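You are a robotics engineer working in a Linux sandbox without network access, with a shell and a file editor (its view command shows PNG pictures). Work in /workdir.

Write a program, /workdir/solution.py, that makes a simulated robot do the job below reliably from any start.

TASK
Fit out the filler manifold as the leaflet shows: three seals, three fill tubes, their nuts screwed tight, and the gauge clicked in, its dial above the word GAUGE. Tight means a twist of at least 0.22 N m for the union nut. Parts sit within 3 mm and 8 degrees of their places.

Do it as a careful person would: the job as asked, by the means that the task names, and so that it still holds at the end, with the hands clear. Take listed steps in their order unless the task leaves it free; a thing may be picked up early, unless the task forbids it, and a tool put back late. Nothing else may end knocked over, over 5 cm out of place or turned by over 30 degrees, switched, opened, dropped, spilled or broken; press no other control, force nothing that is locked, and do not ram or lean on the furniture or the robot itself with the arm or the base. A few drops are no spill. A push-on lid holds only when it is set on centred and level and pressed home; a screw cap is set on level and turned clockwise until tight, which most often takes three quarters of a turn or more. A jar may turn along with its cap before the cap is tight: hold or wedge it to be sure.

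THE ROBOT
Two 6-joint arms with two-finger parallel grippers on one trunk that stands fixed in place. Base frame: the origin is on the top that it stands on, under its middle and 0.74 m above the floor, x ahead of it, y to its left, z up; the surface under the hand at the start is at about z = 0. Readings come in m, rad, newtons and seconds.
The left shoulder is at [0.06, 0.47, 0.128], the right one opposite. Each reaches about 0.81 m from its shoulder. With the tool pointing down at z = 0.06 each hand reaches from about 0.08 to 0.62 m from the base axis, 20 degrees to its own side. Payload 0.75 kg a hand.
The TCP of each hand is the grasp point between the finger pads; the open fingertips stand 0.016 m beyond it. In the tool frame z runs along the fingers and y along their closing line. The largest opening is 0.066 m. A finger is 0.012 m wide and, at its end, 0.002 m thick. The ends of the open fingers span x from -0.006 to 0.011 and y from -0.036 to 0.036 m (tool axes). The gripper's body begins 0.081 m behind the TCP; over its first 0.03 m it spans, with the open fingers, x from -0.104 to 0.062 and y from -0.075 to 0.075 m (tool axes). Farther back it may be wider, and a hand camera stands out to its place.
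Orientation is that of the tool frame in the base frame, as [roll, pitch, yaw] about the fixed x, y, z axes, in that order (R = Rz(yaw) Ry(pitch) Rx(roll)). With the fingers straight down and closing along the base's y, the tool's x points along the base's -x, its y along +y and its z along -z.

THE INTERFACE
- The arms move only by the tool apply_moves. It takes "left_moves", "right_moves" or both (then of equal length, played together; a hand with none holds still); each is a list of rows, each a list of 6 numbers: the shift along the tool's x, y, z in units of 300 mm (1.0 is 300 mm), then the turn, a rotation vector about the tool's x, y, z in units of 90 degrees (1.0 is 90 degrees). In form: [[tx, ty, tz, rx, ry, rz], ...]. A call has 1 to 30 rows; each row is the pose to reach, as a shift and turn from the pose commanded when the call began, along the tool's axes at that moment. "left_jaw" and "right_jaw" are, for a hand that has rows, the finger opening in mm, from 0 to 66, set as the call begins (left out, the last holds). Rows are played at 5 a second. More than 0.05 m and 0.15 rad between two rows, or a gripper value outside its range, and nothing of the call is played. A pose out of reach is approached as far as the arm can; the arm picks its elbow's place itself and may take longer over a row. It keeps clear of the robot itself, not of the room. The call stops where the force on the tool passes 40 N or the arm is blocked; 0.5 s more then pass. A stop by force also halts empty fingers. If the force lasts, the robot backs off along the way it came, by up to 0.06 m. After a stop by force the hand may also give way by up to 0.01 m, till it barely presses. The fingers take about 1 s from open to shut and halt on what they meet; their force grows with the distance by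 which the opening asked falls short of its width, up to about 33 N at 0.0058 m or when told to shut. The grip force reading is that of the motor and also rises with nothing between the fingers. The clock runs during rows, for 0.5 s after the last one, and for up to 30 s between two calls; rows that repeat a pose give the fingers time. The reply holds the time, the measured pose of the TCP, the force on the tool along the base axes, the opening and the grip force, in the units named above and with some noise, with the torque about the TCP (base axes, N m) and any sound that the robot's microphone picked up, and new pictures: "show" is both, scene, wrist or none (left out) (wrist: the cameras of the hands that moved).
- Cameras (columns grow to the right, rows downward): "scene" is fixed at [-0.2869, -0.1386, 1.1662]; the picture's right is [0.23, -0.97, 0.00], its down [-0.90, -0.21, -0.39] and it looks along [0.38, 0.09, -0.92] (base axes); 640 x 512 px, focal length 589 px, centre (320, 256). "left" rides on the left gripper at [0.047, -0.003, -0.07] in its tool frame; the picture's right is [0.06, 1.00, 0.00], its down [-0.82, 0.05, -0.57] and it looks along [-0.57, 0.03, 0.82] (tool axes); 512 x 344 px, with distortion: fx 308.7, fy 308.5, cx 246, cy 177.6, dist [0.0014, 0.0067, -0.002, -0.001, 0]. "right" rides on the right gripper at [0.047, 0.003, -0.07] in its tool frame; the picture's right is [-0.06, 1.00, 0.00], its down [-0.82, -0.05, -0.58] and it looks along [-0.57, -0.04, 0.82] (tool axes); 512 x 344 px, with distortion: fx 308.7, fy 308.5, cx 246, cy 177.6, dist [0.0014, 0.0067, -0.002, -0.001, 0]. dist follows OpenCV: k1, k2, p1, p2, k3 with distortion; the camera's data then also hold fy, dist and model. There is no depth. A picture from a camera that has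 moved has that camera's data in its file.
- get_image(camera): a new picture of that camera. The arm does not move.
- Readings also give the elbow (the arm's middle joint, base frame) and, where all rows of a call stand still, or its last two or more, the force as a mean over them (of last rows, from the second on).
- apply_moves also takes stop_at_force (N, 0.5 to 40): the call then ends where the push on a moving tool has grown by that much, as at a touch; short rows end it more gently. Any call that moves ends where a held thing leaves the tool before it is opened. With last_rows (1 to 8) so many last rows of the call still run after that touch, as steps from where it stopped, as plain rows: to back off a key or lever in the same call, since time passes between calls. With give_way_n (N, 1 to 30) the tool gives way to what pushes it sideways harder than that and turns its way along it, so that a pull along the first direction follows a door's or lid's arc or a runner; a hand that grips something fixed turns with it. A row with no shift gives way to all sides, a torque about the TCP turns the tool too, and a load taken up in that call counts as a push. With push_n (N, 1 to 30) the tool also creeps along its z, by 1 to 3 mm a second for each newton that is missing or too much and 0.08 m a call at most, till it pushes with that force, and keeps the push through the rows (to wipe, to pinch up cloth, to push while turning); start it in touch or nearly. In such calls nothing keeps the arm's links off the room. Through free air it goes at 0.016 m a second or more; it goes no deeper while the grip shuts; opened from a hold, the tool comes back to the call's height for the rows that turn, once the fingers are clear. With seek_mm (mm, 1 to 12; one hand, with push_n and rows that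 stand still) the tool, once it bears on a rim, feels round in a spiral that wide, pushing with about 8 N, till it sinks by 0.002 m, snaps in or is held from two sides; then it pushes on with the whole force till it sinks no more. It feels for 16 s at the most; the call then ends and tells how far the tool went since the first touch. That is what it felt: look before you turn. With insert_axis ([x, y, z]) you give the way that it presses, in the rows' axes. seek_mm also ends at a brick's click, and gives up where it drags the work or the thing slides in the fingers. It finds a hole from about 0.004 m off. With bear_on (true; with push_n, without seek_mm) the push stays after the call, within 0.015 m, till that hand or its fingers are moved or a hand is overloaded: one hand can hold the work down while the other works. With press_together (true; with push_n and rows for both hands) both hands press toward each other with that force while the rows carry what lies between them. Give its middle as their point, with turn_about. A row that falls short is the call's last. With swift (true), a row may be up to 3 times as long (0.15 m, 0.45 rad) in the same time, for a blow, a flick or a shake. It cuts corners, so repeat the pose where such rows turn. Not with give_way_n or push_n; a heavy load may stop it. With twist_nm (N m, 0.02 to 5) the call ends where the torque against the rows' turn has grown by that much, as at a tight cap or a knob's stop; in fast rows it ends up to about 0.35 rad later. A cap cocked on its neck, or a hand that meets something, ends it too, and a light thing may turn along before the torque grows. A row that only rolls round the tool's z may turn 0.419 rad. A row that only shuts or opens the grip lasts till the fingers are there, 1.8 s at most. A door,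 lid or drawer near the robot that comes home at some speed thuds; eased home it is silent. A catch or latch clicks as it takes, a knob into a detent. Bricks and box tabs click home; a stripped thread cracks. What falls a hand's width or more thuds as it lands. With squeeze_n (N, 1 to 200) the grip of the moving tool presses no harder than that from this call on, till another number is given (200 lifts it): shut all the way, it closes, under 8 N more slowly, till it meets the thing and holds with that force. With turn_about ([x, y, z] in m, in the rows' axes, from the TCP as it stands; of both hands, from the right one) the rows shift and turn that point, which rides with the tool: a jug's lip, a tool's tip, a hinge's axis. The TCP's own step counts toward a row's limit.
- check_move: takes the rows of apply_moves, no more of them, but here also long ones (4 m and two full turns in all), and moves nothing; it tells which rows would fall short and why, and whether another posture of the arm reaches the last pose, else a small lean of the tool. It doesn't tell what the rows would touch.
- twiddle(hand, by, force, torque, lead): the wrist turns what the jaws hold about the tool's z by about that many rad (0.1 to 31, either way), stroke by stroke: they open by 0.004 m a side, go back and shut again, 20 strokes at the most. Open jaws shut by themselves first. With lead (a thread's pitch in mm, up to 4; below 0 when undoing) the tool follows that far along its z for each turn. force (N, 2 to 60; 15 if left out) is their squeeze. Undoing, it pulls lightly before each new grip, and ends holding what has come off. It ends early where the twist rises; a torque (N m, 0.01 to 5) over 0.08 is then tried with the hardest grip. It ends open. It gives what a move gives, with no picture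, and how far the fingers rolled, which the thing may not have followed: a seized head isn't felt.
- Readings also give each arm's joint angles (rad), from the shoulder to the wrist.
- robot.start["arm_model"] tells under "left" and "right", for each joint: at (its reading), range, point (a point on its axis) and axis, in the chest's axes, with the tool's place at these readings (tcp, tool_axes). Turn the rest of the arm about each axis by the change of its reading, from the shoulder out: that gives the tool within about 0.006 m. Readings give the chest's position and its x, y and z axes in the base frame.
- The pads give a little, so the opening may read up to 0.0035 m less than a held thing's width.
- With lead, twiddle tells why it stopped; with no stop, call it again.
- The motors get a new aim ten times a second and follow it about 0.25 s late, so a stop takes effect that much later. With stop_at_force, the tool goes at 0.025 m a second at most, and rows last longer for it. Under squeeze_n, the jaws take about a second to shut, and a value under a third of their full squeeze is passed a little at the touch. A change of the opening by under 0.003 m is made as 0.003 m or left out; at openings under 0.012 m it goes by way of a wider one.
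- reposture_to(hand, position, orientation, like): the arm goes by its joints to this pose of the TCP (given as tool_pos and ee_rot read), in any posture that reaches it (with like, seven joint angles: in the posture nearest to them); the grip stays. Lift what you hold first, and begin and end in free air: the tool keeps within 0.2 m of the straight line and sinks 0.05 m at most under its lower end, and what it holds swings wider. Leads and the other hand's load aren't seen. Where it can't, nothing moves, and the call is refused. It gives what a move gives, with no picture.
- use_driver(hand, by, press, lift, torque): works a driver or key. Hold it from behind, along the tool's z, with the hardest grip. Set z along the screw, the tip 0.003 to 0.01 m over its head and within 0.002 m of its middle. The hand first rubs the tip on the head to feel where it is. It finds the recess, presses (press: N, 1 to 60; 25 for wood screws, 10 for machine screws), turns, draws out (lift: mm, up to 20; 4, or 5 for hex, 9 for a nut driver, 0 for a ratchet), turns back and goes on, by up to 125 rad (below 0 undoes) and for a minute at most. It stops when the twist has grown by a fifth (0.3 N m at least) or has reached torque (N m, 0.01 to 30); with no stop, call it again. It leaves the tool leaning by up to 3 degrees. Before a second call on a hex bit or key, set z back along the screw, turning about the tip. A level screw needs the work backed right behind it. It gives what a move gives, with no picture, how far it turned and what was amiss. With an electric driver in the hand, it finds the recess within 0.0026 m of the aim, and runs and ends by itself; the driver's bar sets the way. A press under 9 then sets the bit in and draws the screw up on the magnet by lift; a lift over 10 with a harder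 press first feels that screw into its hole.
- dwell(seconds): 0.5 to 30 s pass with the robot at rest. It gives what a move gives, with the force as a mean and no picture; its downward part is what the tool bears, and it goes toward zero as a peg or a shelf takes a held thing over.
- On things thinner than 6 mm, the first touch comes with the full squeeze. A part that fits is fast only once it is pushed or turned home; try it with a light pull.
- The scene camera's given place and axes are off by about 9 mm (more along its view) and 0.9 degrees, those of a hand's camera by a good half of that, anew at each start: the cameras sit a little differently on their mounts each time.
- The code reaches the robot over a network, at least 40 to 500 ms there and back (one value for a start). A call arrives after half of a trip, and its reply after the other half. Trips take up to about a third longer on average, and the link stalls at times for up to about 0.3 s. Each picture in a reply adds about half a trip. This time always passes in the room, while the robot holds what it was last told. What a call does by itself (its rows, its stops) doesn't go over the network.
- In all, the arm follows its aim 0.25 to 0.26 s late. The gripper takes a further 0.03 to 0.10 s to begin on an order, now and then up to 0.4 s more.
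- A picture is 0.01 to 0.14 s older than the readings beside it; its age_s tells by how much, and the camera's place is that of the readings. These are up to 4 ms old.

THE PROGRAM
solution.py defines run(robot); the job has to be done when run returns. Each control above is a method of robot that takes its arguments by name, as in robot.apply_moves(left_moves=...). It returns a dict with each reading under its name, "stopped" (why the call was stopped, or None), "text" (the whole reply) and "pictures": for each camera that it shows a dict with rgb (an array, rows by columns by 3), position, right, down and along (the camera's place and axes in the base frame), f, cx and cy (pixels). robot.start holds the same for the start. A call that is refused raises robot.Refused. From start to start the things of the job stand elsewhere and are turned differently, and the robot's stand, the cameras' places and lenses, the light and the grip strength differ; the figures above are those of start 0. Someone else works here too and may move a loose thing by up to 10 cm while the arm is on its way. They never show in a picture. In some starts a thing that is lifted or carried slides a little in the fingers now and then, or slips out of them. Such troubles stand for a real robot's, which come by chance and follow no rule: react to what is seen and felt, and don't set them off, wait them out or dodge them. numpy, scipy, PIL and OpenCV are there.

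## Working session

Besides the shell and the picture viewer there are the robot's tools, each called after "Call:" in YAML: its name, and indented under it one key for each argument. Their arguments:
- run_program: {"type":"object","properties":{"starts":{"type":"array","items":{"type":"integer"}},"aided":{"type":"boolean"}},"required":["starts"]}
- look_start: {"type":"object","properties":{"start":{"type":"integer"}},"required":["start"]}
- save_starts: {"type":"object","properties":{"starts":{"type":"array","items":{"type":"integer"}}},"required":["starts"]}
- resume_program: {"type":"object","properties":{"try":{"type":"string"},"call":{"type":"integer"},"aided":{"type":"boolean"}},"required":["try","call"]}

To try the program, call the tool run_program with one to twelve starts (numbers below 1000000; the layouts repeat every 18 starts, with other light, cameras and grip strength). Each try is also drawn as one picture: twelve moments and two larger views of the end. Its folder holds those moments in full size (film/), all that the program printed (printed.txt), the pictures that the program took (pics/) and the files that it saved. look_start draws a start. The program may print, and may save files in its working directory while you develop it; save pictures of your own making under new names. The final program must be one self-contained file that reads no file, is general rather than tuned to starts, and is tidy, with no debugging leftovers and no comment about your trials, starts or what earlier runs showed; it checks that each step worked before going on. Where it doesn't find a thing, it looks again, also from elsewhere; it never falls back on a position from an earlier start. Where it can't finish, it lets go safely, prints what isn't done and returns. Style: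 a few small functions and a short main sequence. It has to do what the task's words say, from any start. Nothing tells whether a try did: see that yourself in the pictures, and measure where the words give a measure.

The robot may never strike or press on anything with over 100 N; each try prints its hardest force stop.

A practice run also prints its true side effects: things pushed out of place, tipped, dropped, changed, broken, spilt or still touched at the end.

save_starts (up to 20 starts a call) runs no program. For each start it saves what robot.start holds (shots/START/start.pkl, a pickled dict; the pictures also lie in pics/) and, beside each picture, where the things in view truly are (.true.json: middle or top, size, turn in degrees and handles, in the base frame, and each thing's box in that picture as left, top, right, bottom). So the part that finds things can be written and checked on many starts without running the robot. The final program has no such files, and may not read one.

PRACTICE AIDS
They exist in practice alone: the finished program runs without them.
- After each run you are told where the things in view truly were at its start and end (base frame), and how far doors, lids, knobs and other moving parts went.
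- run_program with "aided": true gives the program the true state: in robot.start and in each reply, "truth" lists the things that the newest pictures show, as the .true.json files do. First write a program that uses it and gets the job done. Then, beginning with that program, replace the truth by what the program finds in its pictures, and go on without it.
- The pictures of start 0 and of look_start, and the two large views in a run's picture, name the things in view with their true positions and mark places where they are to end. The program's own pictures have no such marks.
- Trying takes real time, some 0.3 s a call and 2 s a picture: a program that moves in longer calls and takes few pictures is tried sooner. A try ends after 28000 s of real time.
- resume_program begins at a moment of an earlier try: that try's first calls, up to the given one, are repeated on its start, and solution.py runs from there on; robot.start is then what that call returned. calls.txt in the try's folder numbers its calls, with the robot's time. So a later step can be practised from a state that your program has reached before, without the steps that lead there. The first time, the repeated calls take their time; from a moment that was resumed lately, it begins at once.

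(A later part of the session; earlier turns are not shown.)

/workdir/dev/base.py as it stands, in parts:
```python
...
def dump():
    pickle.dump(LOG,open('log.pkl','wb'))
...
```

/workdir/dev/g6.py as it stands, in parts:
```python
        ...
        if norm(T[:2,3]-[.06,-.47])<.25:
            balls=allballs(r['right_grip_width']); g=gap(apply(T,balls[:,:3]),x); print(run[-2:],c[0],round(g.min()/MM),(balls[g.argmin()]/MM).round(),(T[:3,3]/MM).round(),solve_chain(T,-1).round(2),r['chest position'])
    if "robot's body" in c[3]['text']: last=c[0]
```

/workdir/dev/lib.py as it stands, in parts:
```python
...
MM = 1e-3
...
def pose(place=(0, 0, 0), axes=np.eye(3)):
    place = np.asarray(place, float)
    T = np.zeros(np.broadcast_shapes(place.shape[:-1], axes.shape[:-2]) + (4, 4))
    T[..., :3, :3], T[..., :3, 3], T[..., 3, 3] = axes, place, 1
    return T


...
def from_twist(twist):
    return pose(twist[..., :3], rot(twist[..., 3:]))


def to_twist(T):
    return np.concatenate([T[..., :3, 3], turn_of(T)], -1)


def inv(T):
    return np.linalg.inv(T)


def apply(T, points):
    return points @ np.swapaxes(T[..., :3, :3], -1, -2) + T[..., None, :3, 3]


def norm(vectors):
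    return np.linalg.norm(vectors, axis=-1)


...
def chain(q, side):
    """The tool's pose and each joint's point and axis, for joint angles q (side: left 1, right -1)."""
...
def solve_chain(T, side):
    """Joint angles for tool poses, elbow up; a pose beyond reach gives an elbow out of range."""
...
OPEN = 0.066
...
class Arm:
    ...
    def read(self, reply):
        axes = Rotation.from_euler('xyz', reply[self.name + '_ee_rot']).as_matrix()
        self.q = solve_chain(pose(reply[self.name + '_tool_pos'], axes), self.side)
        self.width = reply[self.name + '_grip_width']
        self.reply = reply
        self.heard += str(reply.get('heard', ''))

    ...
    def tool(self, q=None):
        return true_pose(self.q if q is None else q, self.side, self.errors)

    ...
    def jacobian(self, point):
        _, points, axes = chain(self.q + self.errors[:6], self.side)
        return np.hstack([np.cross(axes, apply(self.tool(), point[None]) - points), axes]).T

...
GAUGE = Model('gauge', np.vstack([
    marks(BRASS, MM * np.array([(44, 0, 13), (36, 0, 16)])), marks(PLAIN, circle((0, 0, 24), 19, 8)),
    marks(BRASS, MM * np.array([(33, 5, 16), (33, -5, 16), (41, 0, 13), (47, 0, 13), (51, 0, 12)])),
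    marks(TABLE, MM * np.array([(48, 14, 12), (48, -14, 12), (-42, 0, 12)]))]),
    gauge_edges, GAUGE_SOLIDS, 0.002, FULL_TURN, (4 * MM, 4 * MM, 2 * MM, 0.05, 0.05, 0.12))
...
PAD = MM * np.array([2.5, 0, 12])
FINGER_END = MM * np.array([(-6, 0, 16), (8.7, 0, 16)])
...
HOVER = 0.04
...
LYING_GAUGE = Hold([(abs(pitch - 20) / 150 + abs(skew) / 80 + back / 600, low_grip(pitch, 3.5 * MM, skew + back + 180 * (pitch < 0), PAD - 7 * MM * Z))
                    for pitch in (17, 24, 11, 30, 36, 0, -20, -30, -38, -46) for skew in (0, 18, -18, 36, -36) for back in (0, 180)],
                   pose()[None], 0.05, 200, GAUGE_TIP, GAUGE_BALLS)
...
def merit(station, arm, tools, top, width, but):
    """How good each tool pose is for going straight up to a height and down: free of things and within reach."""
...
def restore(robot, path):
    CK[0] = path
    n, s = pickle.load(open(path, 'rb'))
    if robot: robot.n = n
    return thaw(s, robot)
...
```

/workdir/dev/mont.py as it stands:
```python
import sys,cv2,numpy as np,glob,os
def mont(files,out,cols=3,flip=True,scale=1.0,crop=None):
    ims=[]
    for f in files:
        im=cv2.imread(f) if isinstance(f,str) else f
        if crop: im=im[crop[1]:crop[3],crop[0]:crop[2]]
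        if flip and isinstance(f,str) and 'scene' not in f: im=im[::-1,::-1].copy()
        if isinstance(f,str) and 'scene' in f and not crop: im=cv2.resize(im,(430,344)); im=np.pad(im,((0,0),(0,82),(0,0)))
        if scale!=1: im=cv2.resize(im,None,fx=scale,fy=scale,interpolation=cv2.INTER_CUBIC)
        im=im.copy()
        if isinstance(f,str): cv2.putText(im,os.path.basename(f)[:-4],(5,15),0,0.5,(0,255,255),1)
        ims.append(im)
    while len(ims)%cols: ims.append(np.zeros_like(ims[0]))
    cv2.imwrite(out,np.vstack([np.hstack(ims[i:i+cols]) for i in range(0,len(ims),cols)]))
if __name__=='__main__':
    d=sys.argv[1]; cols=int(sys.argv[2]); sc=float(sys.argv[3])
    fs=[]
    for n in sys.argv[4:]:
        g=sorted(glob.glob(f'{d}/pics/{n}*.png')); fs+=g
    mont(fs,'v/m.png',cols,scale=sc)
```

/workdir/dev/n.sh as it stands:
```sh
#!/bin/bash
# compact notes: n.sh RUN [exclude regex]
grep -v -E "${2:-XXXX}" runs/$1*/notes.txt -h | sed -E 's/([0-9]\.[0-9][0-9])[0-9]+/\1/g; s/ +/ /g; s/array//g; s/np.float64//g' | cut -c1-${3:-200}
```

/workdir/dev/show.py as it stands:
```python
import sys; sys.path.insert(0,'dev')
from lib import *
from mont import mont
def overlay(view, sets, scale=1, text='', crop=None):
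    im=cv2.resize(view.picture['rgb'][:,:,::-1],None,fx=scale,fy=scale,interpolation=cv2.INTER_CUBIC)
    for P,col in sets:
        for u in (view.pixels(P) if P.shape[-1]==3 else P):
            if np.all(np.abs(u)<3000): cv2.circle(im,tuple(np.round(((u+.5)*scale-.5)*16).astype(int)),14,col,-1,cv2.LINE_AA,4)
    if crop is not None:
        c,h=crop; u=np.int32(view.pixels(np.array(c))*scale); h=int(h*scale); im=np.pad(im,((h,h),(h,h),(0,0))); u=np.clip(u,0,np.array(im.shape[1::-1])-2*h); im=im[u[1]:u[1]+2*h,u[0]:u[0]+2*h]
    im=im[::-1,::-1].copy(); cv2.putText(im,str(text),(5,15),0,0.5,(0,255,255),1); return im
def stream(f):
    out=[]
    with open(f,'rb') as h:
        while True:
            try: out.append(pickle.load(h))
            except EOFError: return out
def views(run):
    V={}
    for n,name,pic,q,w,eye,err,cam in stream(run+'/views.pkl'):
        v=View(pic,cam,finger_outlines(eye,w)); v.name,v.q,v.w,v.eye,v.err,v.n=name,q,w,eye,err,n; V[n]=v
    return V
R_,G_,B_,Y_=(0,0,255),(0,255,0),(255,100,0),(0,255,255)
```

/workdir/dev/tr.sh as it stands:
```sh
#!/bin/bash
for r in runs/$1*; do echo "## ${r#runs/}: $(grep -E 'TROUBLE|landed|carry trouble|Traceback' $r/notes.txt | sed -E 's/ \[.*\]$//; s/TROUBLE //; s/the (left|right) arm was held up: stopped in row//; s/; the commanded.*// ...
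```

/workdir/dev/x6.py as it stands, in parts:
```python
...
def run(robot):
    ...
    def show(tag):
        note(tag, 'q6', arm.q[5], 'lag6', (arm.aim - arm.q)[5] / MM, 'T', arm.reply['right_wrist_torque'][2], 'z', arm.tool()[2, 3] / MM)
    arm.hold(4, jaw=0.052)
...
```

Call:
run_program:
  starts: [54,55,56,57,58,59,60,61,62,63,64,65]
  aided: true

```text
start 54: the program ran to its end; ended at 1094 s after 588 calls; force stops 0; side effects: none; picture: runs/032_start54/film.png
truly, at the start (base frame, m): tube seal middle [0.374, -0.033, 0.005], turned 160.0 degrees; fill tube middle [0.135, 0.26, 0.089], turned -90.0 degrees; tube seal middle [0.085, -0.097, 0.005], turned 148.0 degrees; fill tube middle [0.2, 0.26, 0.089], turned -90.0 degrees; tube seal middle [0.102, -0.197, 0.005], turned 59.0 degrees; fill tube middle [0.265, 0.26, 0.089], turned -90.0 degrees; union nut middle [0.091, -0.31, 0.012], turned -39.0 degrees; union nut middle [0.201, -0.285, 0.012], turned -139.0 degrees; union nut middle [0.015, -0.246, 0.012], turned 47.0 degrees; pressure gauge middle [0.275, -0.48, 0.012], turned 135.0 degrees; leaflet middle [0.462, -0.394, 0.133], turned -89.0 degrees
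truly, at the end (base frame, m): tube seal middle [0.209, -0.085, 0.153], turned 173.0 degrees; fill tube middle [0.21, -0.085, 0.105], turned -123.0 degrees; fill tube middle [0.21, -0.011, 0.105], turned -133.0 degrees; tube seal middle [0.21, -0.01, 0.153], turned 50.0 degrees; fill tube middle [0.21, 0.065, 0.105], turned -113.0 degrees; union nut middle [0.21, -0.01, 0.155], turned -178.0 degrees; union nut middle [0.21, -0.085, 0.155], turned -132.0 degrees; union nut middle [0.21, 0.065, 0.155], turned -32.0 degrees; pressure gauge middle [0.21, -0.155, 0.186], turned -89.0 degrees; leaflet middle [0.462, -0.394, 0.133], turned -89.0 degrees

start 55: the program ran to its end; ended at 1090 s after 592 calls; force stops 0; side effects: none; picture: runs/032_start55/film.png
truly, at the start (base frame, m): tube seal middle [0.011, 0.093, 0.005], turned -125.0 degrees; fill tube middle [0.135, 0.26, 0.089], turned -90.0 degrees; tube seal middle [0.059, 0.063, 0.005], turned 86.0 degrees; fill tube middle [0.2, 0.26, 0.089], turned -90.0 degrees; tube seal middle [0.296, 0.189, 0.005], turned -47.0 degrees; fill tube middle [0.265, 0.26, 0.089], turned -90.0 degrees; union nut middle [0.246, -0.269, 0.012], turned -145.0 degrees; union nut middle [0.139, -0.018, 0.012], turned -118.0 degrees; union nut middle [0.037, -0.169, 0.012], turned 139.0 degrees; pressure gauge middle [0.323, -0.131, 0.012], turned -63.0 degrees; leaflet middle [0.514, -0.374, 0.133], turned -89.0 degrees
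truly, at the end (base frame, m): fill tube middle [0.21, 0.065, 0.105], turned -92.0 degrees; fill tube middle [0.21, -0.01, 0.105], turned -90.0 degrees; fill tube middle [0.21, -0.085, 0.105], turned -96.0 degrees; union nut middle [0.21, -0.085, 0.155], turned -139.0 degrees; union nut middle [0.21, -0.01, 0.155], turned -152.0 degrees; union nut middle [0.21, 0.065, 0.155], turned 85.0 degrees; pressure gauge middle [0.21, -0.155, 0.186], turned -89.0 degrees; leaflet middle [0.514, -0.374, 0.133], turned -89.0 degrees

start 56: the program ran to its end; ended at 1258 s after 615 calls; force stops 0; side effects: none; picture: runs/032_start56/film.png
truly, at the start (base frame, m): tube seal middle [0.081, 0.121, 0.005], turned -116.0 degrees; fill tube middle [0.135, 0.26, 0.089], turned -90.0 degrees; tube seal middle [0.38, 0.16, 0.005], turned -41.0 degrees; fill tube middle [0.2, 0.26, 0.089], turned -90.0 degrees; tube seal middle [0.012, 0.136, 0.005], turned -128.0 degrees; fill tube middle [0.265, 0.26, 0.089], turned -90.0 degrees; union nut middle [0.335, -0.156, 0.012], turned 70.0 degrees; union nut middle [0.36, 0.032, 0.012], turned -130.0 degrees; union nut middle [-0.001, -0.309, 0.012], turned -171.0 degrees; pressure gauge middle [0.111, -0.147, 0.012], turned -55.0 degrees; leaflet middle [0.489, -0.379, 0.133], turned -87.0 degrees
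truly, at the end (base frame, m): tube seal middle [0.21, -0.085, 0.153], turned -136.0 degrees; fill tube middle [0.21, -0.084, 0.105], turned -133.0 degrees; fill tube middle [0.21, -0.01, 0.105], turned -133.0 degrees; tube seal middle [0.21, -0.01, 0.153], turned -105.0 degrees; fill tube middle [0.21, 0.065, 0.105], turned -123.0 degrees; union nut middle [0.21, -0.085, 0.155], turned 63.0 degrees; union nut middle [0.21, 0.065, 0.155], turned -154.0 degrees; union nut middle [0.21, -0.01, 0.155], turned -179.0 degrees; pressure gauge middle [0.21, -0.155, 0.186], turned -88.0 degrees; leaflet middle [0.489, -0.379, 0.133], turned -87.0 degrees

start 57: the program ran to its end; ended at 1137 s after 571 calls; force stops 0; side effects: none; picture: runs/032_start57/film.png
truly, at the start (base frame, m): tube seal middle [0.107, -0.157, 0.005], turned 21.0 degrees; fill tube middle [0.135, 0.21, 0.089], turned -90.0 degrees; tube seal middle [0.345, -0.229, 0.005], turned -107.0 degrees; fill tube middle [0.2, 0.21, 0.089], turned -90.0 degrees; tube seal middle [0.316, -0.184, 0.005], turned -174.0 degrees; fill tube middle [0.265, 0.21, 0.089], turned -90.0 degrees; union nut middle [0.097, -0.326, 0.012], turned 42.0 degrees; union nut middle [0.23, -0.323, 0.012], turned -173.0 degrees; union nut middle [0.024, -0.185, 0.012], turned -65.0 degrees; pressure gauge middle [0.307, -0.47, 0.018], turned 96.0 degrees; leaflet middle [0.499, -0.355, 0.133], turned -88.0 degrees
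truly, at the end (base frame, m): fill tube middle [0.21, -0.135, 0.105], turned -143.0 degrees; tube seal middle [0.21, -0.135, 0.153], turned -78.0 degrees; fill tube middle [0.21, -0.06, 0.105], turned -132.0 degrees; fill tube middle [0.21, 0.016, 0.105], turned -112.0 degrees; union nut middle [0.21, -0.06, 0.155], turned -112.0 degrees; union nut middle [0.21, -0.135, 0.155], turned -158.0 degrees; union nut middle [0.21, 0.015, 0.155], turned -109.0 degrees; pressure gauge middle [0.21, -0.205, 0.186], turned -88.0 degrees; leaflet middle [0.499, -0.355, 0.133], turned -88.0 degrees

start 58: the program ran to its end; ended at 1052 s after 623 calls; force stops 0; side effects: none; picture: runs/032_start58/film.png
truly, at the start (base frame, m): tube seal middle [0.363, 0.122, 0.005], turned -86.0 degrees; fill tube middle [0.135, 0.26, 0.089], turned -90.0 degrees; tube seal middle [0.361, 0.19, 0.005], turned -109.0 degrees; fill tube middle [0.2, 0.26, 0.089], turned -90.0 degrees; tube seal middle [0.275, 0.05, 0.005], turned 114.0 degrees; fill tube middle [0.265, 0.26, 0.089], turned -90.0 degrees; union nut middle [0.146, -0.319, 0.012], turned 142.0 degrees; union nut middle [0.111, -0.085, 0.012], turned 65.0 degrees; union nut middle [0.334, -0.109, 0.012], turned -98.0 degrees; pressure gauge middle [0.049, -0.264, 0.012], turned 169.0 degrees; leaflet middle [0.48, -0.407, 0.133], turned -92.0 degrees
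truly, at the end (base frame, m): fill tube middle [0.21, -0.011, 0.105], turned -133.0 degrees; fill tube middle [0.21, 0.065, 0.105], turned -87.0 degrees; fill tube middle [0.21, -0.085, 0.105], turned -95.0 degrees; union nut middle [0.21, -0.01, 0.155], turned -166.0 degrees; union nut middle [0.21, 0.065, 0.155], turned 72.0 degrees; union nut middle [0.21, -0.085, 0.155], turned -92.0 degrees; pressure gauge middle [0.21, -0.155, 0.186], turned -87.0 degrees; leaflet middle [0.48, -0.407, 0.133], turned -92.0 degrees

start 59: the program ran to its end; ended at 1777 s after 757 calls; force stops 0; side effects: none; picture: runs/032_start59/film.png
truly, at the start (base frame, m): tube seal middle [0.174, 0.348, 0.005], turned -164.0 degrees; fill tube middle [0.085, 0.21, 0.089], turned -90.0 degrees; tube seal middle [0.28, 0.066, 0.005], turned 155.0 degrees; fill tube middle [0.15, 0.21, 0.089], turned -90.0 degrees; tube seal middle [0.141, -0.354, 0.005], turned 21.0 degrees; fill tube middle [0.215, 0.21, 0.089], turned -90.0 degrees; union nut middle [0.234, -0.298, 0.012], turned -96.0 degrees; union nut middle [-0.039, -0.264, 0.012], turned -86.0 degrees; union nut middle [0.351, -0.114, 0.012], turned 110.0 degrees; pressure gauge middle [0.037, -0.254, 0.012], turned -176.0 degrees; leaflet middle [0.423, -0.48, 0.133], turned -88.0 degrees
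truly, at the end (base frame, m): fill tube middle [0.16, 0.015, 0.105], turned -87.0 degrees; fill tube middle [0.16, -0.06, 0.105], turned -73.0 degrees; fill tube middle [0.16, -0.134, 0.105], turned -66.0 degrees; union nut middle [0.16, -0.135, 0.155], turned -80.0 degrees; union nut middle [0.16, -0.06, 0.155], turned -136.0 degrees; union nut middle [0.16, 0.015, 0.155], turned 125.0 degrees; pressure gauge middle [0.16, -0.205, 0.187], turned -98.0 degrees; leaflet middle [0.423, -0.48, 0.133], turned -88.0 degrees
Not done: the gauge no gauge was found

start 60: the program ran to its end; ended at 1070 s after 586 calls; force stops 0; side effects: none; picture: runs/032_start60/film.png
truly, at the start (base frame, m): tube seal middle [0.225, 0.19, 0.005], turned 20.0 degrees; fill tube middle [0.135, 0.26, 0.089], turned -90.0 degrees; tube seal middle [0.093, -0.041, 0.005], turned 106.0 degrees; fill tube middle [0.2, 0.26, 0.089], turned -90.0 degrees; tube seal middle [0.1, -0.223, 0.005], turned -170.0 degrees; fill tube middle [0.265, 0.26, 0.089], turned -90.0 degrees; union nut middle [0.081, -0.141, 0.012], turned 62.0 degrees; union nut middle [0.327, 0.054, 0.012], turned 61.0 degrees; union nut middle [0.33, -0.3, 0.012], turned -10.0 degrees; pressure gauge middle [0.285, -0.208, 0.015], turned -58.0 degrees; leaflet middle [0.508, -0.386, 0.133], turned -88.0 degrees
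truly, at the end (base frame, m): tube seal middle [0.21, -0.01, 0.153], turned -1.0 degrees; fill tube middle [0.21, -0.085, 0.105], turned -132.0 degrees; fill tube middle [0.21, -0.01, 0.105], turned -132.0 degrees; fill tube middle [0.21, 0.065, 0.105], turned -129.0 degrees; union nut middle [0.21, -0.085, 0.155], turned 30.0 degrees; union nut middle [0.21, 0.065, 0.155], turned 37.0 degrees; union nut middle [0.21, -0.01, 0.155], turned 13.0 degrees; pressure gauge middle [0.21, -0.155, 0.186], turned -88.0 degrees; leaflet middle [0.508, -0.386, 0.133], turned -88.0 degrees

start 61: the program ran to its end; ended at 997 s after 548 calls; force stops 0; side effects: none; picture: runs/032_start61/film.png
truly, at the start (base frame, m): tube seal middle [0.385, 0.088, 0.005], turned 171.0 degrees; fill tube middle [0.135, 0.26, 0.089], turned -90.0 degrees; tube seal middle [0.104, -0.196, 0.005], turned 41.0 degrees; fill tube middle [0.2, 0.26, 0.089], turned -90.0 degrees; tube seal middle [0.37, 0.036, 0.005], turned 127.0 degrees; fill tube middle [0.265, 0.26, 0.089], turned -90.0 degrees; union nut middle [0.083, -0.134, 0.012], turned 59.0 degrees; union nut middle [0.339, -0.131, 0.012], turned -138.0 degrees; union nut middle [0.025, -0.265, 0.012], turned -154.0 degrees; pressure gauge middle [0.338, -0.318, 0.012], turned -121.0 degrees; leaflet middle [0.511, -0.382, 0.133], turned -86.0 degrees
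truly, at the end (base frame, m): fill tube middle [0.21, -0.085, 0.105], turned -132.0 degrees; fill tube middle [0.21, -0.01, 0.105], turned -122.0 degrees; fill tube middle [0.21, 0.065, 0.105], turned -113.0 degrees; union nut middle [0.21, -0.085, 0.155], turned 25.0 degrees; union nut middle [0.21, 0.065, 0.155], turned -132.0 degrees; union nut middle [0.21, -0.01, 0.155], turned 63.0 degrees; pressure gauge middle [0.338, -0.318, 0.012], turned -121.0 degrees; leaflet middle [0.511, -0.382, 0.133], turned -86.0 degrees
Not done: the gauge no arm can carry the gauge

start 62: the program ran to its end; ended at 1123 s after 575 calls; force stops 0; side effects: none; picture: runs/032_start62/film.png
truly, at the start (base frame, m): tube seal middle [0.311, 0.097, 0.005], turned -148.0 degrees; fill tube middle [0.135, 0.26, 0.089], turned -90.0 degrees; tube seal middle [0.381, 0.287, 0.005], turned 87.0 degrees; fill tube middle [0.2, 0.26, 0.089], turned -90.0 degrees; tube seal middle [0.11, -0.081, 0.005], turned -112.0 degrees; fill tube middle [0.265, 0.26, 0.089], turned -90.0 degrees; union nut middle [0.094, -0.169, 0.012], turned 89.0 degrees; union nut middle [0.378, -0.056, 0.012], turned 133.0 degrees; union nut middle [0.03, -0.284, 0.012], turned 62.0 degrees; pressure gauge middle [0.24, -0.473, 0.012], turned -173.0 degrees; leaflet middle [0.507, -0.332, 0.133], turned -87.0 degrees
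truly, at the end (base frame, m): fill tube middle [0.21, -0.085, 0.105], turned -122.0 degrees; fill tube middle [0.21, 0.065, 0.105], turned -100.0 degrees; fill tube middle [0.21, -0.01, 0.105], turned -102.0 degrees; union nut middle [0.21, -0.085, 0.155], turned 56.0 degrees; union nut middle [0.21, 0.065, 0.155], turned 100.0 degrees; union nut middle [0.21, -0.01, 0.155], turned 3.0 degrees; pressure gauge middle [0.21, -0.155, 0.186], turned -87.0 degrees; leaflet middle [0.507, -0.332, 0.133], turned -87.0 degrees

start 63: the program ran to its end; ended at 1082 s after 301 calls; force stops 0; side effects: none; picture: runs/032_start63/film.png
truly, at the start (base frame, m): tube seal middle [0.156, 0.101, 0.005], turned -96.0 degrees; fill tube middle [-0.015, 0.31, 0.089], turned -90.0 degrees; tube seal middle [0.174, 0.224, 0.005], turned -129.0 degrees; fill tube middle [0.05, 0.31, 0.089], turned -90.0 degrees; tube seal middle [0.165, 0.039, 0.005], turned -141.0 degrees; fill tube middle [0.115, 0.31, 0.089], turned -90.0 degrees; union nut middle [0.027, -0.25, 0.012], turned 36.0 degrees; union nut middle [0.175, -0.092, 0.012], turned 123.0 degrees; union nut middle [0.123, -0.239, 0.012], turned -104.0 degrees; pressure gauge middle [-0.124, -0.131, 0.012], turned 72.0 degrees; leaflet middle [0.346, -0.319, 0.133], turned -87.0 degrees
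truly, at the end (base frame, m): tube seal middle [0.156, 0.101, 0.005], turned -96.0 degrees; fill tube middle [-0.015, 0.31, 0.089], turned -90.0 degrees; tube seal middle [0.174, 0.224, 0.005], turned -129.0 degrees; fill tube middle [0.05, 0.31, 0.089], turned -90.0 degrees; tube seal middle [0.165, 0.039, 0.005], turned -141.0 degrees; fill tube middle [0.115, 0.31, 0.089], turned -90.0 degrees; union nut middle [0.027, -0.25, 0.012], turned 36.0 degrees; union nut middle [0.175, -0.092, 0.012], turned 123.0 degrees; union nut middle [0.123, -0.239, 0.012], turned -104.0 degrees; pressure gauge middle [-0.124, -0.131, 0.012], turned 72.0 degrees; leaflet middle [0.346, -0.319, 0.133], turned -87.0 degrees
Not done: finding the manifold and the parts the leaflet, the tube rack or the gauge stand was not found

start 64: the program ran to its end; ended at 1264 s after 570 calls; force stops 0; side effects: none; picture: runs/032_start64/film.png
truly, at the start (base frame, m): fill tube middle [0.135, 0.26, 0.089], turned -90.0 degrees; tube seal middle [0.167, -0.254, 0.005], turned -2.0 degrees; fill tube middle [0.2, 0.26, 0.089], turned -90.0 degrees; fill tube middle [0.265, 0.26, 0.089], turned -90.0 degrees; union nut middle [0.311, 0.095, 0.012], turned -83.0 degrees; union nut middle [0.257, -0.291, 0.012], turned -41.0 degrees; union nut middle [0.044, -0.238, 0.012], turned 175.0 degrees; pressure gauge middle [0.352, -0.243, 0.012], turned -58.0 degrees; leaflet middle [0.51, -0.39, 0.133], turned -92.0 degrees
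truly, at the end (base frame, m): fill tube middle [0.21, -0.01, 0.105], turned -113.0 degrees; fill tube middle [0.21, 0.064, 0.105], turned -123.0 degrees; fill tube middle [0.21, -0.085, 0.105], turned -93.0 degrees; union nut middle [0.21, 0.065, 0.155], turned -108.0 degrees; union nut middle [0.21, -0.085, 0.155], turned -25.0 degrees; union nut middle [0.21, -0.01, 0.155], turned 125.0 degrees; pressure gauge middle [0.352, -0.243, 0.012], turned -58.0 degrees; leaflet middle [0.51, -0.39, 0.133], turned -92.0 degrees
Not done: the gauge no arm can carry the gauge

start 65: the program ran to its end; ended at 1122 s after 611 calls; force stops 0; side effects: none; picture: runs/032_start65/film.png
truly, at the start (base frame, m): tube seal middle [0.347, 0.102, 0.005], turned -58.0 degrees; fill tube middle [0.135, 0.26, 0.089], turned -90.0 degrees; tube seal middle [0.038, -0.31, 0.005], turned 170.0 degrees; fill tube middle [0.2, 0.26, 0.089], turned -90.0 degrees; tube seal middle [0.095, -0.17, 0.005], turned -84.0 degrees; fill tube middle [0.265, 0.26, 0.089], turned -90.0 degrees; union nut middle [0.344, -0.059, 0.012], turned 91.0 degrees; union nut middle [0.102, 0.018, 0.012], turned 67.0 degrees; union nut middle [0.249, -0.272, 0.012], turned -7.0 degrees; pressure gauge middle [0.403, -0.074, 0.012], turned 96.0 degrees; leaflet middle [0.513, -0.373, 0.133], turned -91.0 degrees
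truly, at the end (base frame, m): fill tube middle [0.21, -0.085, 0.105], turned -132.0 degrees; fill tube middle [0.21, 0.064, 0.105], turned -112.0 degrees; fill tube middle [0.21, -0.011, 0.105], turned -92.0 degrees; union nut middle [0.21, -0.085, 0.155], turned 88.0 degrees; union nut middle [0.21, 0.065, 0.155], turned 103.0 degrees; union nut middle [0.21, -0.01, 0.155], turned -5.0 degrees; pressure gauge middle [0.21, -0.155, 0.186], turned -88.0 degrees; leaflet middle [0.513, -0.373, 0.133], turned -91.0 degrees
```

```bash
cd /workdir && dev/tr.sh 032 8; echo; dev/n.sh 032_start59 'sink|settle|down' | sed -n '/===== the gauge/,$p' | head -50
```

```text
## 032_start54: 
## 032_start55: 
## 032_start56: 
## 032_start57: 
## 032_start58: [557] RIM;[566] RIM;[575] RIM;[584] RIM;
## 032_start59: [75] fit_seal the seal did not sit in its recess;[200] fit_tube  5 (left hand): the held thing left the tool;[606] fit_gauge  4 (right hand): the held thing left the tool;[634] fit_gauge no gauge was found;[665] fit_gauge no gauge was found;[695] fit_gauge no gauge was found;[720] fit_gauge no gauge was found;[753] fit_gauge no gauge was found;
## 032_start60: [85] fit_seal the seal is not where it was;[433] RIM;
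## 032_start61: [416] fit_nut the nut is not where it was;[530] fit_gauge no arm can carry the gauge;[533] fit_gauge no arm can carry the gauge;[536] fit_gauge no arm can carry the gauge;[539] fit_gauge no arm can carry the gauge;[542] fit_gauge no arm can carry the gauge;[545] fit_gauge no arm can carry the gauge;
## 032_start62: [535] RIM;
## 032_start63: [76] get_ready the leaflet, the tube rack or the gauge stand was not found;[120] get_ready the leaflet, the tube rack or the gauge stand was not found;[166] get_ready the leaflet, the tube rack or the gauge stand was not found;[214] get_ready the leaflet, the tube rack or the gauge stand was not found;[256] get_ready the leaflet, the tube rack or the gauge stand was not found;[298] get_ready the leaflet, the tube rack or the gauge stand was not found;
## 032_start64: [444] RIM;[552] fit_gauge no arm can carry the gauge;[555] fit_gauge no arm can carry the gauge;[558] fit_gauge no arm can carry the gauge;[561] fit_gauge no arm can carry the gauge;[564] fit_gauge no arm can carry the gauge;[567] fit_gauge no arm can carry the gauge;
## 032_start65: [73] fit_seal the seal did not sit in its recess;[82] fit_seal the fingers missed the seal;

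[559] ===== the gauge
[560] stand 1.0 [-0.03 0.21 -1.76 0.04 0.13 -1.70]
[560] plan gauge -0.61 right pitch 33.20 [1.67 0.25 2.11 0.05 1.32 0.01] [ 0.52 0.16 2.24 -0.23 1.62 2.90]
[560] plan gauge -0.61 right pitch 33.20 [1.67 0.25 2.11 0.05 1.32 0.01] [ 0.52 0.16 2.24 -0.23 1.62 2.90]
[561] again gauge 0.92 0.83 [ -1.81 1.40 0.66 16.91 -33.74 2.42]
[562] again gauge 0.89 0.81 [ 0.04 0.16 -0.29 2.68 -11.33 -0.82 ]
[566] shut 0.04 [0.56 0.71 0.71 ]
[569] in hand [0.71, 0.71, 0.71] [-0.25 0.05 -0.00 -5.56 25.50 3.21] w 0.04 TRUE (([ 0.7, 1. , -1.5]), 0) 
[569] drift 0.0 [0. 0. 0.] [0.8 0.8 0.15]
[580] CHECKPOINT stood
[580] plan gauge -0.29 right pitch -38.00 [-0.21 -0.09 2.39 0.33 1.42 -2.79] [ 0.96 -0.63 2.34 0.49 0.87 -0.80]
[583] again gauge 0.92 1 [-2.77 -2.73 -0.95 0.39 0.22 -0.14]
[584] again gauge 0.80 1 [-0.57 1.19 -0.08 -4.16 2.23 0.71]
[587] shut 0.02 [-0.07 -0.46 -0.07]
[589] in hand [0.58, 0.55, 0.54] [ 0.29 0.41 -0.06 27.50 -23.61 -7.31] w 0.02 TRUE (([ 0.5, 1. , -0.4]), 1) 
[589] drift 0.5 [ 0.17 -0.00 -0.00] [0.62 0.8 0.15 ]
[602] press 10 [-0.43 -4.10 2.80] [-1.2, 5.9, 6.9]
[603] press 16 [-0.69 -9.07 1.35] [-2.1, 12.8, 12.1]
[604] press 22 [ -1.08 -17.68 -5.27] [-1.4, 15.7, 15.5]
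[605] apply_moves TEXT ['stopped in row 4 (right hand): the held thing left the tool; the commanded pose is now the measured one'] stopped in row 4 (right hand): the held thing left the tool; the comm
[605] carry trouble the right arm was held up: stopped in row 4 (right hand): the held thing left the tool; the commanded pose is now the measured one 0.0
[606] TROUBLE fit_gauge the right arm was held up: stopped in row 4 (right hand): the held thing left the tool; the commanded pose is now the measured one
[610] parts ['seal', 'seal', 'seal', 'tube', 'tube', 'tube', 'nut', 'nut', 'nut']
[611] parts ['seal', 'seal', 'seal', 'tube', 'tube', 'tube', 'nut', 'nut', 'nut']
[612] parts ['seal', 'seal', 'seal', 'tube', 'tube', 'tube', 'nut', 'nut', 'nut']
[613] parts ['seal', 'seal', 'seal', 'tube', 'tube', 'tube', 'nut', 'nut', 'nut']
[614] parts ['seal', 'seal', 'seal', 'tube', 'tube', 'tube', 'nut', 'nut', 'nut']
[615] parts ['seal', 'seal', 'seal', 'tube', 'tube', 'tube', 'nut', 'nut', 'nut']
[617] parts ['seal', 'seal', 'seal', 'tube', 'tube', 'tube', 'nut', 'nut', 'nut']
[619] parts ['seal', 'seal', 'seal', 'tube', 'tube', 'tube', 'nut', 'nut', 'nut']
[622] parts ['seal', 'seal', 'seal', 'tube', 'tube', 'tube', 'nut', 'nut', 'nut']
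[623] parts ['seal', 'seal', 'seal', 'tube', 'tube', 'tube', 'nut', 'nut', 'nut']
[624] parts ['seal', 'seal', 'seal', 'tube', 'tube', 'tube', 'nut', 'nut', 'nut']
[627] parts ['seal', 'seal', 'seal', 'tube', 'tube', 'tube', 'nut', 'nut', 'nut']
[629] parts ['seal', 'seal', 'seal', 'tube', 'tube', 'tube', 'nut', 'nut', 'nut']
[630] parts ['seal', 'seal', 'seal', 'tube', 'tube', 'tube', 'nut', 'nut', 'nut']
[631] parts ['seal', 'seal', 'seal', 'tube', 'tube', 'tube', 'nut', 'nut', 'nut']
[634] parts ['seal', 'seal', 'seal', 'tube', 'tube', 'tube', 'nut', 'nut', 'nut']
[634] TROUBLE fit_gauge no gauge was found
[638] parts ['seal', 'seal', 'seal', 'tube', 'tube', 'tube', 'nut', 'nut', 'nut']
[639] parts ['seal', 'seal', 'seal', 'tube', 'tube', 'tube', 'nut', 'nut', 'nut']
[640] parts ['seal', 'seal', 'seal', 'tube', 'tube', 'tube', 'nut', 'nut', 'nut']
[642] parts ['seal', 'seal', 'seal', 'tube', 'tube', 'tube', 'nut', 'nut', 'nut']
[643] parts ['seal', 'seal', 'seal', 'tube', 'tube', 'tube', 'nut', 'nut', 'nut']
[644] parts ['seal', 'seal', 'seal', 'tube', 'tube', 'tube', 'nut', 'nut', 'nut']
[645] parts ['seal', 'seal', 'seal', 'tube', 'tube', 'tube', 'nut', 'nut', 'nut']
[649] parts ['seal', 'seal', 'seal', 'tube', 'tube', 'tube', 'nut', 'nut', 'nut']
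[650] parts ['seal', 'seal', 'seal', 'tube', 'tube', 'tube', 'nut', 'nut', 'nut']
[652] parts ['seal', 'seal', 'seal', 'tube', 'tube', 'tube', 'nut', 'nut', 'nut']
[655] parts ['seal', 'seal', 'seal', 'tube', 'tube', 'tube', 'nut', 'nut', 'nut']
```

```bash
cd /workdir && dev/n.sh 032_start63 'sight|solve|settle' | head -60; dev/n.sh 032_start61 'sink|settle|down' | sed -n '/===== the gauge/,$p' | head -12
```

```text
[0] ===== finding the manifold and the parts
[6] eye left 0.94 [ 7.97 0.11 -0.91 15.01 4.72 1.05]
[31] eye right 0.90 [ 3.59 -2.56 -1.75 4.45 6.43 -18.63 ]
[48] fixture leaflet 5 0.96 0.9 [ 250.24 -323.67 4.11 -0.00 -0.00 42.74] [0.34 0.35]
[48] fixture leaflet 4 0.95 0.9 [ 250.29 -323.61 4.07 -0.00 -0.00 42.68 ] [0.35 0.36]
[48] fixture leaflet 4 0.64 0.77 [ 247.32 -257.13 3.77 -0.00 -0. 43.20] [0.4 1.02]
[48] fixture leaflet 3 0.65 0.77 [ 247.28 -256.23 3.94 -0.00 -0. 42.72] [0.40 1.04 ]
[48] fixture leaflet 4 0.95 0.9 [ 250.23 -323.55 4.06 -0.00 -0.00 42.55] [0.37 0.34]
[48] fixture leaflet 3 0.60 0.71 [ 246.24 -231.15 3.89 -0.00 -0. 43.48] [0.41 1.01]
[48] survey ['leaflet']
[51] fixture tube rack 3 0.90 0.66 [ 52.00 310.07 -0.44 0.00 -0. -5.95 ] [0.14 0.10]
[51] fixture tube rack 1 0.27 0.63 [ 52.11 295.74 -0.43 0. -0.00 -74.49] [0.37 0.19]
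[51] fixture tube rack 3 0.90 0.66 [ 52.00 310.07 -0.44 0.00 -0. -5.95 ] [0.14 0.10]
[51] fixture tube rack 1 0.27 0.60 [ 52.80 301.48 0.39 -0. 0.00 112.61] [0.40 0.20]
[51] fixture tube rack 2 0.88 0.66 [ 52.52 309.9 0.64 0.00 -0.00 -4.48] [0.23 0.11]
[51] fixture tube rack 1 0.24 0.63 [ -238.90 12.76 0.00 -0. -0. -1570.94] [1.47 0.97]
[51] survey ['leaflet', 'tube rack']
[52] survey ['leaflet', 'tube rack']
[54] survey ['leaflet', 'tube rack']
[56] fixture gauge stand 3 0.40 0.64 [ 171.77 -94.47 0.11 -0.00 -0. -379.71] [0.69 0.50]
[56] fixture gauge stand 1 0.32 0.64 [ 126.91 -241.71 -0.09 -0. -0.00 -1554.28] [0.58 0.62]
[56] fixture gauge stand 1 0.29 0.62 [ 31.85 -251.60 0.10 -0. 0. -1363.88] [0.72 0.77]
[56] survey ['leaflet', 'tube rack']
[57] survey ['leaflet', 'tube rack']
[58] survey ['leaflet', 'tube rack']
[59] survey ['leaflet', 'tube rack']
[60] survey ['leaflet', 'tube rack']
[64] survey ['leaflet', 'tube rack']
[66] survey ['leaflet', 'tube rack']
[68] survey ['leaflet', 'tube rack']
[70] survey ['leaflet', 'tube rack']
[71] survey ['leaflet', 'tube rack']
[74] survey ['leaflet', 'tube rack']
[76] survey ['leaflet', 'tube rack']
[76] TROUBLE get_ready the leaflet, the tube rack or the gauge stand was not found
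[82] eye left 0.90 [ 0.07 0.06 -0.08 2.52 1.69 0.72]
[89] eye right 0.93 [-0.03 -0.02 0.24 0.01 0.52 -0.33]
[91] fixture leaflet 5 0.97 0.85 [ 251.18 -324.17 3.04 -0.00 -0. 43.60] [0.32 0.35]
[91] fixture leaflet 1 0.72 0.82 [ 254.08 -389.19 0.00 -0. -0. 42.71] [0.43 0.79]
[91] fixture leaflet 3 0.83 0.76 [ 253.75 -390.98 2.56 0.00 0. 42.76 ] [0.38 0.53]
[91] fixture leaflet 4 0.95 0.85 [ 251.35 -324.00 2.76 -0.00 -0. 42.32] [0.35 0.35]
[91] fixture leaflet 3 0.96 0.85 [ 251.37 -324.12 2.85 -0.00 -0. 42.11] [0.35 0.38]
[91] fixture leaflet 3 0.98 0.85 [ 251.49 -324.34 2.95 -0.00 -0. 42.23] [0.33 0.37]
[91] fixture tube rack 1 0.14 0.64 [ 31.81 291.98 0.04 0. 0. 204.12] [0.63 0.50]
[91] fixture tube rack 1 0.10 0.61 [ 197.30 -662.08 -0.01 -0. -0. 237.60] [0.75 0.98 ]
[91] fixture tube rack 1 0.05 0.64 [ 146.47 -685.62 -0.00 -0. -0. 492.26] [0.87 0.96]
[91] fixture tube rack 1 0.07 0.58 [ 218.19 -642.26 -0.04 -0. 0. 611.95] [0.61 0.98]
[91] fixture tube rack 1 0.06 0.55 [-165.02 -157.71 0.04 0. 0. 252.32 ] [0.63 1.18]
[91] fixture tube rack 1 0.84 0.63 [ 38.05 310.07 -0.03 0. 0. -5.01] [0.82 0.49]
[91] fixture gauge stand 4 0.98 0.58 [ 120.12 -340.46 0.15 0. 0.00 -1565.5 ] [0.17 0.18]
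[91] fixture gauge stand 3 0.39 0.64 [ 171.25 -93.71 0.18 0.00 0. -567.83] [0.55 0.66]
[91] survey ['leaflet', 'tube rack']
[94] survey ['leaflet', 'tube rack']
[96] survey ['leaflet', 'tube rack']
[98] survey ['leaflet', 'tube rack']
[101] survey ['leaflet', 'tube rack']
[102] survey ['leaflet', 'tube rack']
[103] survey ['leaflet', 'tube rack']
[105] survey ['leaflet', 'tube rack']
[108] survey ['leaflet', 'tube rack']
[527] ===== the gauge
[530] stand 1.0 [-0.24 0.29 -0.85 0.12 -0.04 -2.15]
[530] TROUBLE fit_gauge no arm can carry the gauge
[533] stand 1.0 [-0.10 0.26 -0.46 0.19 -0.05 1.43]
[533] TROUBLE fit_gauge no arm can carry the gauge
[536] stand 1.0 [ 0.36 -0.20 -0.47 0.09 -0.03 -1.67]
[536] TROUBLE fit_gauge no arm can carry the gauge
[539] stand 1.0 [-0.27 -0.15 0.13 0.12 -0.02 3.01]
[539] TROUBLE fit_gauge no arm can carry the gauge
[542] stand 1.0 [ 0.42 0.17 -0.26 0.09 -0.02 -0.79]
[542] TROUBLE fit_gauge no arm can carry the gauge
[545] stand 1.0 [-0.48 -0.00 -0.19 0.14 -0.01 2.41]
```

```bash
cd /workdir && for r in runs/032_* runs/029_*; do grep -E "plan gauge|press" $r/notes.txt | tail -5 | grep -A5 -E "pitch -(38|30|46)" | sed -E 's/([0-9]\.[0-9][0-9])[0-9]+/\1/g; s/ +/ /g' | awk -v r=${r#runs/} '{ if ($2=="plan") {printf "%s %s %s ", r, $5, $7; n=index($0,"] [ "); s=$0; sub(/.*\] \[/,"[",s); print s} else print "    " $0}'; done | head -90
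```

```text
032_start54 right -30.00 [ 0.92 -0.29 2.04 0.38 1.04 -0.77]
    [583] press 10 [-1.15 -0.41 1.58] [0.7, 6.4, 8.8]
    [584] press 16 [-1.22 -1.33 0.65] [-0.4, 11.4, 11.3]
032_start55 right -30.00 [ 0.99 -0.30 2.05 0.30 0.95 -0.70]
    [587] press 10 [-0.37 -1.85 3.28] [-1.8, 1.0, 7.4]
    [588] press 16 [-1.13 -2.52 2.01] [1.2, 12.7, 10.2]
032_start56 right -30.00 [ 0.94 -0.3 2.05 0.35 0.99 -0.77]
    [610] press 10 [-0.38 -1.11 1.38] [-3.1, 2.3, 9.4]
    [611] press 16 [-0.64 -2.74 -0.06 ] [0.9, 11.0, 13.7]
032_start57 right -30.00 [ 0.8 -0.44 2.17 0.46 1.06 -0.83 ]
    [566] press 10 [-0.27 -1.49 1.00] [-1.0, 6.8, 9.8]
    [567] press 16 [-0.77 -3.28 -0.07 ] [-0.1, 15.1, 13.4]
032_start58 right -30.00 [ 0.92 -0.29 2.04 0.38 1.02 -0.78]
    [618] press 10 [-0.17 -0.83 0.98] [-0.2, 7.6, 11.2]
    [619] press 16 [-0.40 -3.24 -0.46] [-1.0, 11.6, 12.5]
032_start59 right -38.00 [ 0.96 -0.63 2.34 0.49 0.87 -0.80]
    [602] press 10 [-0.43 -4.10 2.80] [-1.2, 5.9, 6.9]
    [603] press 16 [-0.69 -9.07 1.35] [-2.1, 12.8, 12.1]
    [604] press 22 [ -1.08 -17.68 -5.27] [-1.4, 15.7, 15.5]
032_start60 right -30.00 [ 0.94 -0.29 2.04 0.36 1.00 -0.67]
    [580] press 10 [ 0.06 -0.74 2.43] [-0.6, 1.3, 7.0]
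    [581] press 16 [-0.45 -1.43 1.82] [-0.7, 4.3, 11.2]
    [582] press 22 [-0.94 -2.55 0.92] [1.3, 9.3, 17.5]
032_start62 right -30.00 [ 0.96 -0.29 2.04 0.32 0.99 -0.76]
    [570] press 10 [-0.18 -0.9 1.14] [-1.7, 2.4, 7.2]
    [571] press 16 [-0.66 -3.33 -0.32] [-0.4, 9.4, 10.8]
032_start65 right -30.00 [ 0.93 -0.3 2.05 0.37 1.00 -0.76]
    [606] press 10 [ 0.54 -0.85 2.47] [-1.4, 2.5, 8.2]
    [607] press 16 [-0.14 -1.65 1.07] [-2.2, 8.5, 10.5]
029_start11 right -30.01 [ 0.93 -0.29 2.05 0.37 1.00 -0.76]
    [599] press 10 [-0.29 -2.33 1.40] [-1.1, 3.8, 9.2]
    [600] press 16 [-0.64 -4.57 0.19] [-1.2, 8.7, 10.5]
029_start20 right -30.00 [ 0.95 -0.30 2.05 0.35 0.99 -0.77]
    [629] press 10 [-0.78 -2.33 3.29] [5.1, 12.5, 10.9]
    [630] press 16 [-1.50 -3.90 1.99] [4.1, 17.9, 14.2]
029_start33 right -38.00 [ 0.84 -0.37 2.16 0.65 0.88 -0.91]
    [606] press 10 [-0.61 -1.68 0.80] [0.2, 8.4, 10.8]
    [607] press 16 [-0.53 -4.23 -1.92] [0.9, 19.3, 14.8]
029_start35 right -30.00 [ 0.97 -0.30 2.05 0.32 0.97 -0.66]
    [690] press 10 [-0.81 -1.11 1.61] [0.0, 4.7, 5.6]
    [691] press 16 [-1.19 -1.41 0.23 ] [3.2, 16.4, 9.6]
```

```bash
cd /workdir && cat > /tmp/a.py <<'E'
import sys; sys.path.insert(0,'dev')
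from show import *
for run in ('032_start61','032_start64'):
    st=restore(None,'runs/%s/s13.ck'%run)
    g=[p for p in st.parts if p.model is GAUGE][0]
    print(to_twist(g.pose)/MM)
    for arm in st.arms:
        tools=np.array([g.pose@G for c,G in LYING_GAUGE.grips])
        tips = np.vstack([FINGER_END + way * OPEN / 2 * Y for way in (1, -1)])
        print(arm.name, (apply(tools,tips)[...,2].min(-1)/MM).max(), np.isfinite(merit(st,arm,tools,HOVER,OPEN,g)).sum())
E
python3 /tmp/a.py
```

```text
[ 329.793 -315.002   -3.682  131.419    3.226 -538.74 ]
left -2.1473131883196737 0
right -2.1473131883196737 0
[ 342.205 -251.708   -3.578  126.236   59.099  566.158]
left -2.715281554168534 0
right -2.715281554168534 0
```

```bash
cd /workdir && cat > /tmp/a.py <<'E'
import sys,re; sys.path.insert(0,'dev')
from show import *
for run in ('032_start54','032_start57','032_start59'):
    st=restore(None,'runs/%s/s13.ck'%run); arm=st.right
    C={c[0]:c for c in stream('runs/%s/calls.pkl'%run)}
    ns=[int(l[1:l.index(']')]) for l in open('runs/%s/notes.txt'%run) if '] press' in l]
    q0=None
    print(run)
    for n in range(ns[0]-2,ns[-1]+2):
        r=C[n][3]; arm.heard=''; arm.read(r)
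        J=arm.jacobian(0*X); w=np.r_[r['right_ft_force'],r['right_wrist_torque']]
        print(n, 'dq mrad', ((arm.q-q0)*1e3).round(0) if q0 is not None else '', 'tau', (J.T@w).round(2), 'w',round(r['right_grip_width']*1e3,1), r['right_grip_force'], r.get('heard'))
        q0=arm.q
    print('per 16N', (16*arm.jacobian(PAD)[2]).round(2), 'tool z', arm.tool()[:3,2].round(2))
E
python3 /tmp/a.py
```

```text
032_start54
581 dq mrad  tau [-0.43 -1.31 -3.82  0.28 -1.57 -0.01] w 23.2 33.1 None
582 dq mrad [ 1. -3.  4.  1. -7.  4.] tau [-0.36 -3.58 -4.77  0.52 -0.98  0.02] w 23.2 33.5 None
583 dq mrad [ 15.  -2.  -3. -32.   4.   7.] tau [ 0.69 -3.02 -5.    1.38 -1.98  0.11] w 23.2 33.1 None
584 dq mrad [ 22.  -1.  -2. -46.  -1.  22.] tau [ 1.77 -3.66 -6.81  2.11 -2.82  0.18] w 23.2 33.4 snap
585 dq mrad [-0. -0.  0.  3.  2. -1.] tau [-0.1   0.52  0.49  0.07  0.59  0.06] w 23.2 33.1 None
per 16N [ 0.   -5.59 -6.08  0.74 -1.26 -0.01] tool z [ 0.04  0.45 -0.89]
032_start57
564 dq mrad  tau [ 0.42 -2.22  0.36 -0.04  1.4  -0.03] w 23.2 26.0 None
565 dq mrad [ 0.  3. -3. -1.  4.  0.] tau [ 0.36 -2.01  0.51  0.14  1.3   0.05] w 23.2 26.3 None
566 dq mrad [ 17.  -3.  -2. -35.   3.   7.] tau [ 1.12 -2.93 -4.96  1.9  -1.72  0.15] w 23.2 25.1 None
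567 dq mrad [ 27.  -2.  -3. -49.   1.  14.] tau [ 2.18 -3.17 -7.57  2.95 -2.95  0.23] w 23.5 26.4 snap
568 dq mrad [ 3. -1.  0. -3. -1.  6.] tau [ 0.47  0.83  1.14  0.05  0.35 -0.01] w 23.5 25.9 None
per 16N [ 0.   -4.75 -5.96  0.88 -1.11  0.01] tool z [ 0.03  0.43 -0.9 ]
032_start59
600 dq mrad  tau [-0.26 -2.33 -3.35  0.31 -0.3  -0.07] w 23.4 27.1 None
601 dq mrad [-1. -0.  0. -1.  0. -1.] tau [ 0.43 -1.68  0.12  0.29  1.09  0.1 ] w 23.4 26.6 None
602 dq mrad [ 10.  -3.  -7. -35.  18.   4.] tau [ 0.69 -2.03 -4.04  1.62 -1.6   0.17] w 23.2 27.2 None
603 dq mrad [ 28.  -3. -10. -67.  20.  27.] tau [ 1.62 -2.94 -7.09  2.87 -2.8   0.29] w 23.4 27.1 None
604 dq mrad [ 27.   1.  -1. -74.  30.  28.] tau [ 1.57 -3.49 -8.92  3.16 -3.63  0.46] w 23.6 26.9 None
605 dq mrad [  -1.   18.   33. -142.   72.    4.] tau [-0.47  0.19  0.32 -0.29  0.13  0.02] w 0.0 20.3 None
per 16N [ 0.   -3.88 -5.79  0.45 -1.03 -0.  ] tool z [ 0.05  0.33 -0.94]
```

```bash
cd /workdir && cat > /tmp/a.py <<'E'
import sys,re,glob; sys.path.insert(0,'dev')
from show import *
D=[]
for run in sorted(glob.glob('runs/032_*'))[:9]:
    prev=None
    for n,name,kw,r in stream(run+'/calls.pkl'):
        for nm,side in (('left',1),('right',-1)):
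            if nm+'_moves' in kw and prev is not None:
                def Q(r): return solve_chain(pose(r[nm+'_tool_pos'],Rotation.from_euler('xyz',r[nm+'_ee_rot']).as_matrix()),side)
                q0,q1=Q(prev),Q(r); row=np.array(kw[nm+'_moves'][-1])*np.repeat([.3,np.pi/2],3)
                if norm(row[:3])<0.03 and norm(row[3:])<0.15 and norm(q1-q0)<0.15:
                    T0=chain(q0,side)[0]; da=solve_chain(T0@from_twist(row),side)-q0
                    T,p,a=chain(q1,side); J=np.hstack([np.cross(a,T[:3,3]-p),a]).T
                    T_,p,a=chain(q0,side); J0=np.hstack([np.cross(a,T_[:3,3]-p),a]).T
                    w1=np.r_[r[nm+'_ft_force'],r[nm+'_wrist_torque']]; w0=np.r_[prev[nm+'_ft_force'],prev[nm+'_wrist_torque']]
                    D.append((da-(q1-q0),w1-w0,J))
        prev=r
E=np.array([d[0] for d in D]); W=np.array([d[1] for d in D]); J=np.array([d[2] for d in D]); print(len(D), E.std(0)*1e3, W.std(0))
pickle.dump((E,W,J),open('/tmp/ewj.pkl','wb'))
tau=np.einsum('nij,ni->nj',J,W)
for j in range(6):
    c=np.linalg.lstsq(E,-tau[:,j],rcond=None)[0]; print('H1',j,c.round(0),(E@c+tau[:,j]).std(),tau[:,j].std())
for name,G in (('full',np.linalg.inv(J.transpose(0,2,1))),('pos',np.linalg.pinv(J[:,:3].transpose(0,2,1)))):
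    A=(-G[:,:3]*E[:,None]).reshape(-1,6); c=np.linalg.lstsq(A,W[:,:3].ravel(),rcond=None)[0]; print(name,'force',c,(A@c-W[:,:3].ravel()).std())
G=np.linalg.inv(J.transpose(0,2,1)); A=(-G[:,3:]*E[:,None]).reshape(-1,6); c=np.linalg.lstsq(A,W[:,3:].ravel(),rcond=None)[0]; print('full torque',c,(A@c-W[:,3:].ravel()).std(),W[:,3:].std())
E
python3 /tmp/a.py
```

```text
3487 [ 2.422 11.511  5.417  4.017  4.794  7.023] [3.81  9.38  4.471 0.307 0.171 0.141]
H1 0 [35.  4.  5. 31.  4. -1.] 0.7780129674133677 0.7903956464382906
H1 1 [ 28.  79. 139.   7.  15.  -5.] 1.2321686925113082 1.6118414869850113
H1 2 [ 50. -93. 275.   8. 144. -11.] 2.034747833746956 2.6787122366994716
H1 3 [25. -1. -9. 26. -5.  5.] 0.2991111574269396 0.3311909722382233
H1 4 [  28. -119.  127.   14.  121.   -4.] 1.0320973828140096 1.8228191248043526
H1 5 [-2.  0.  0.  5. -0.  7.] 0.050069103495304856 0.06909920344218311
full force [ 38.55  156.185  96.206 -29.769 -42.768  -8.958] 4.4212009652999535
pos force [ 31.231 190.159 379.138  62.66  159.336   0.   ] 5.103436062224139
full torque [-7.473  6.707  2.843  3.595 11.071  1.666] 0.20833697716982924 0.21873355533906608
```

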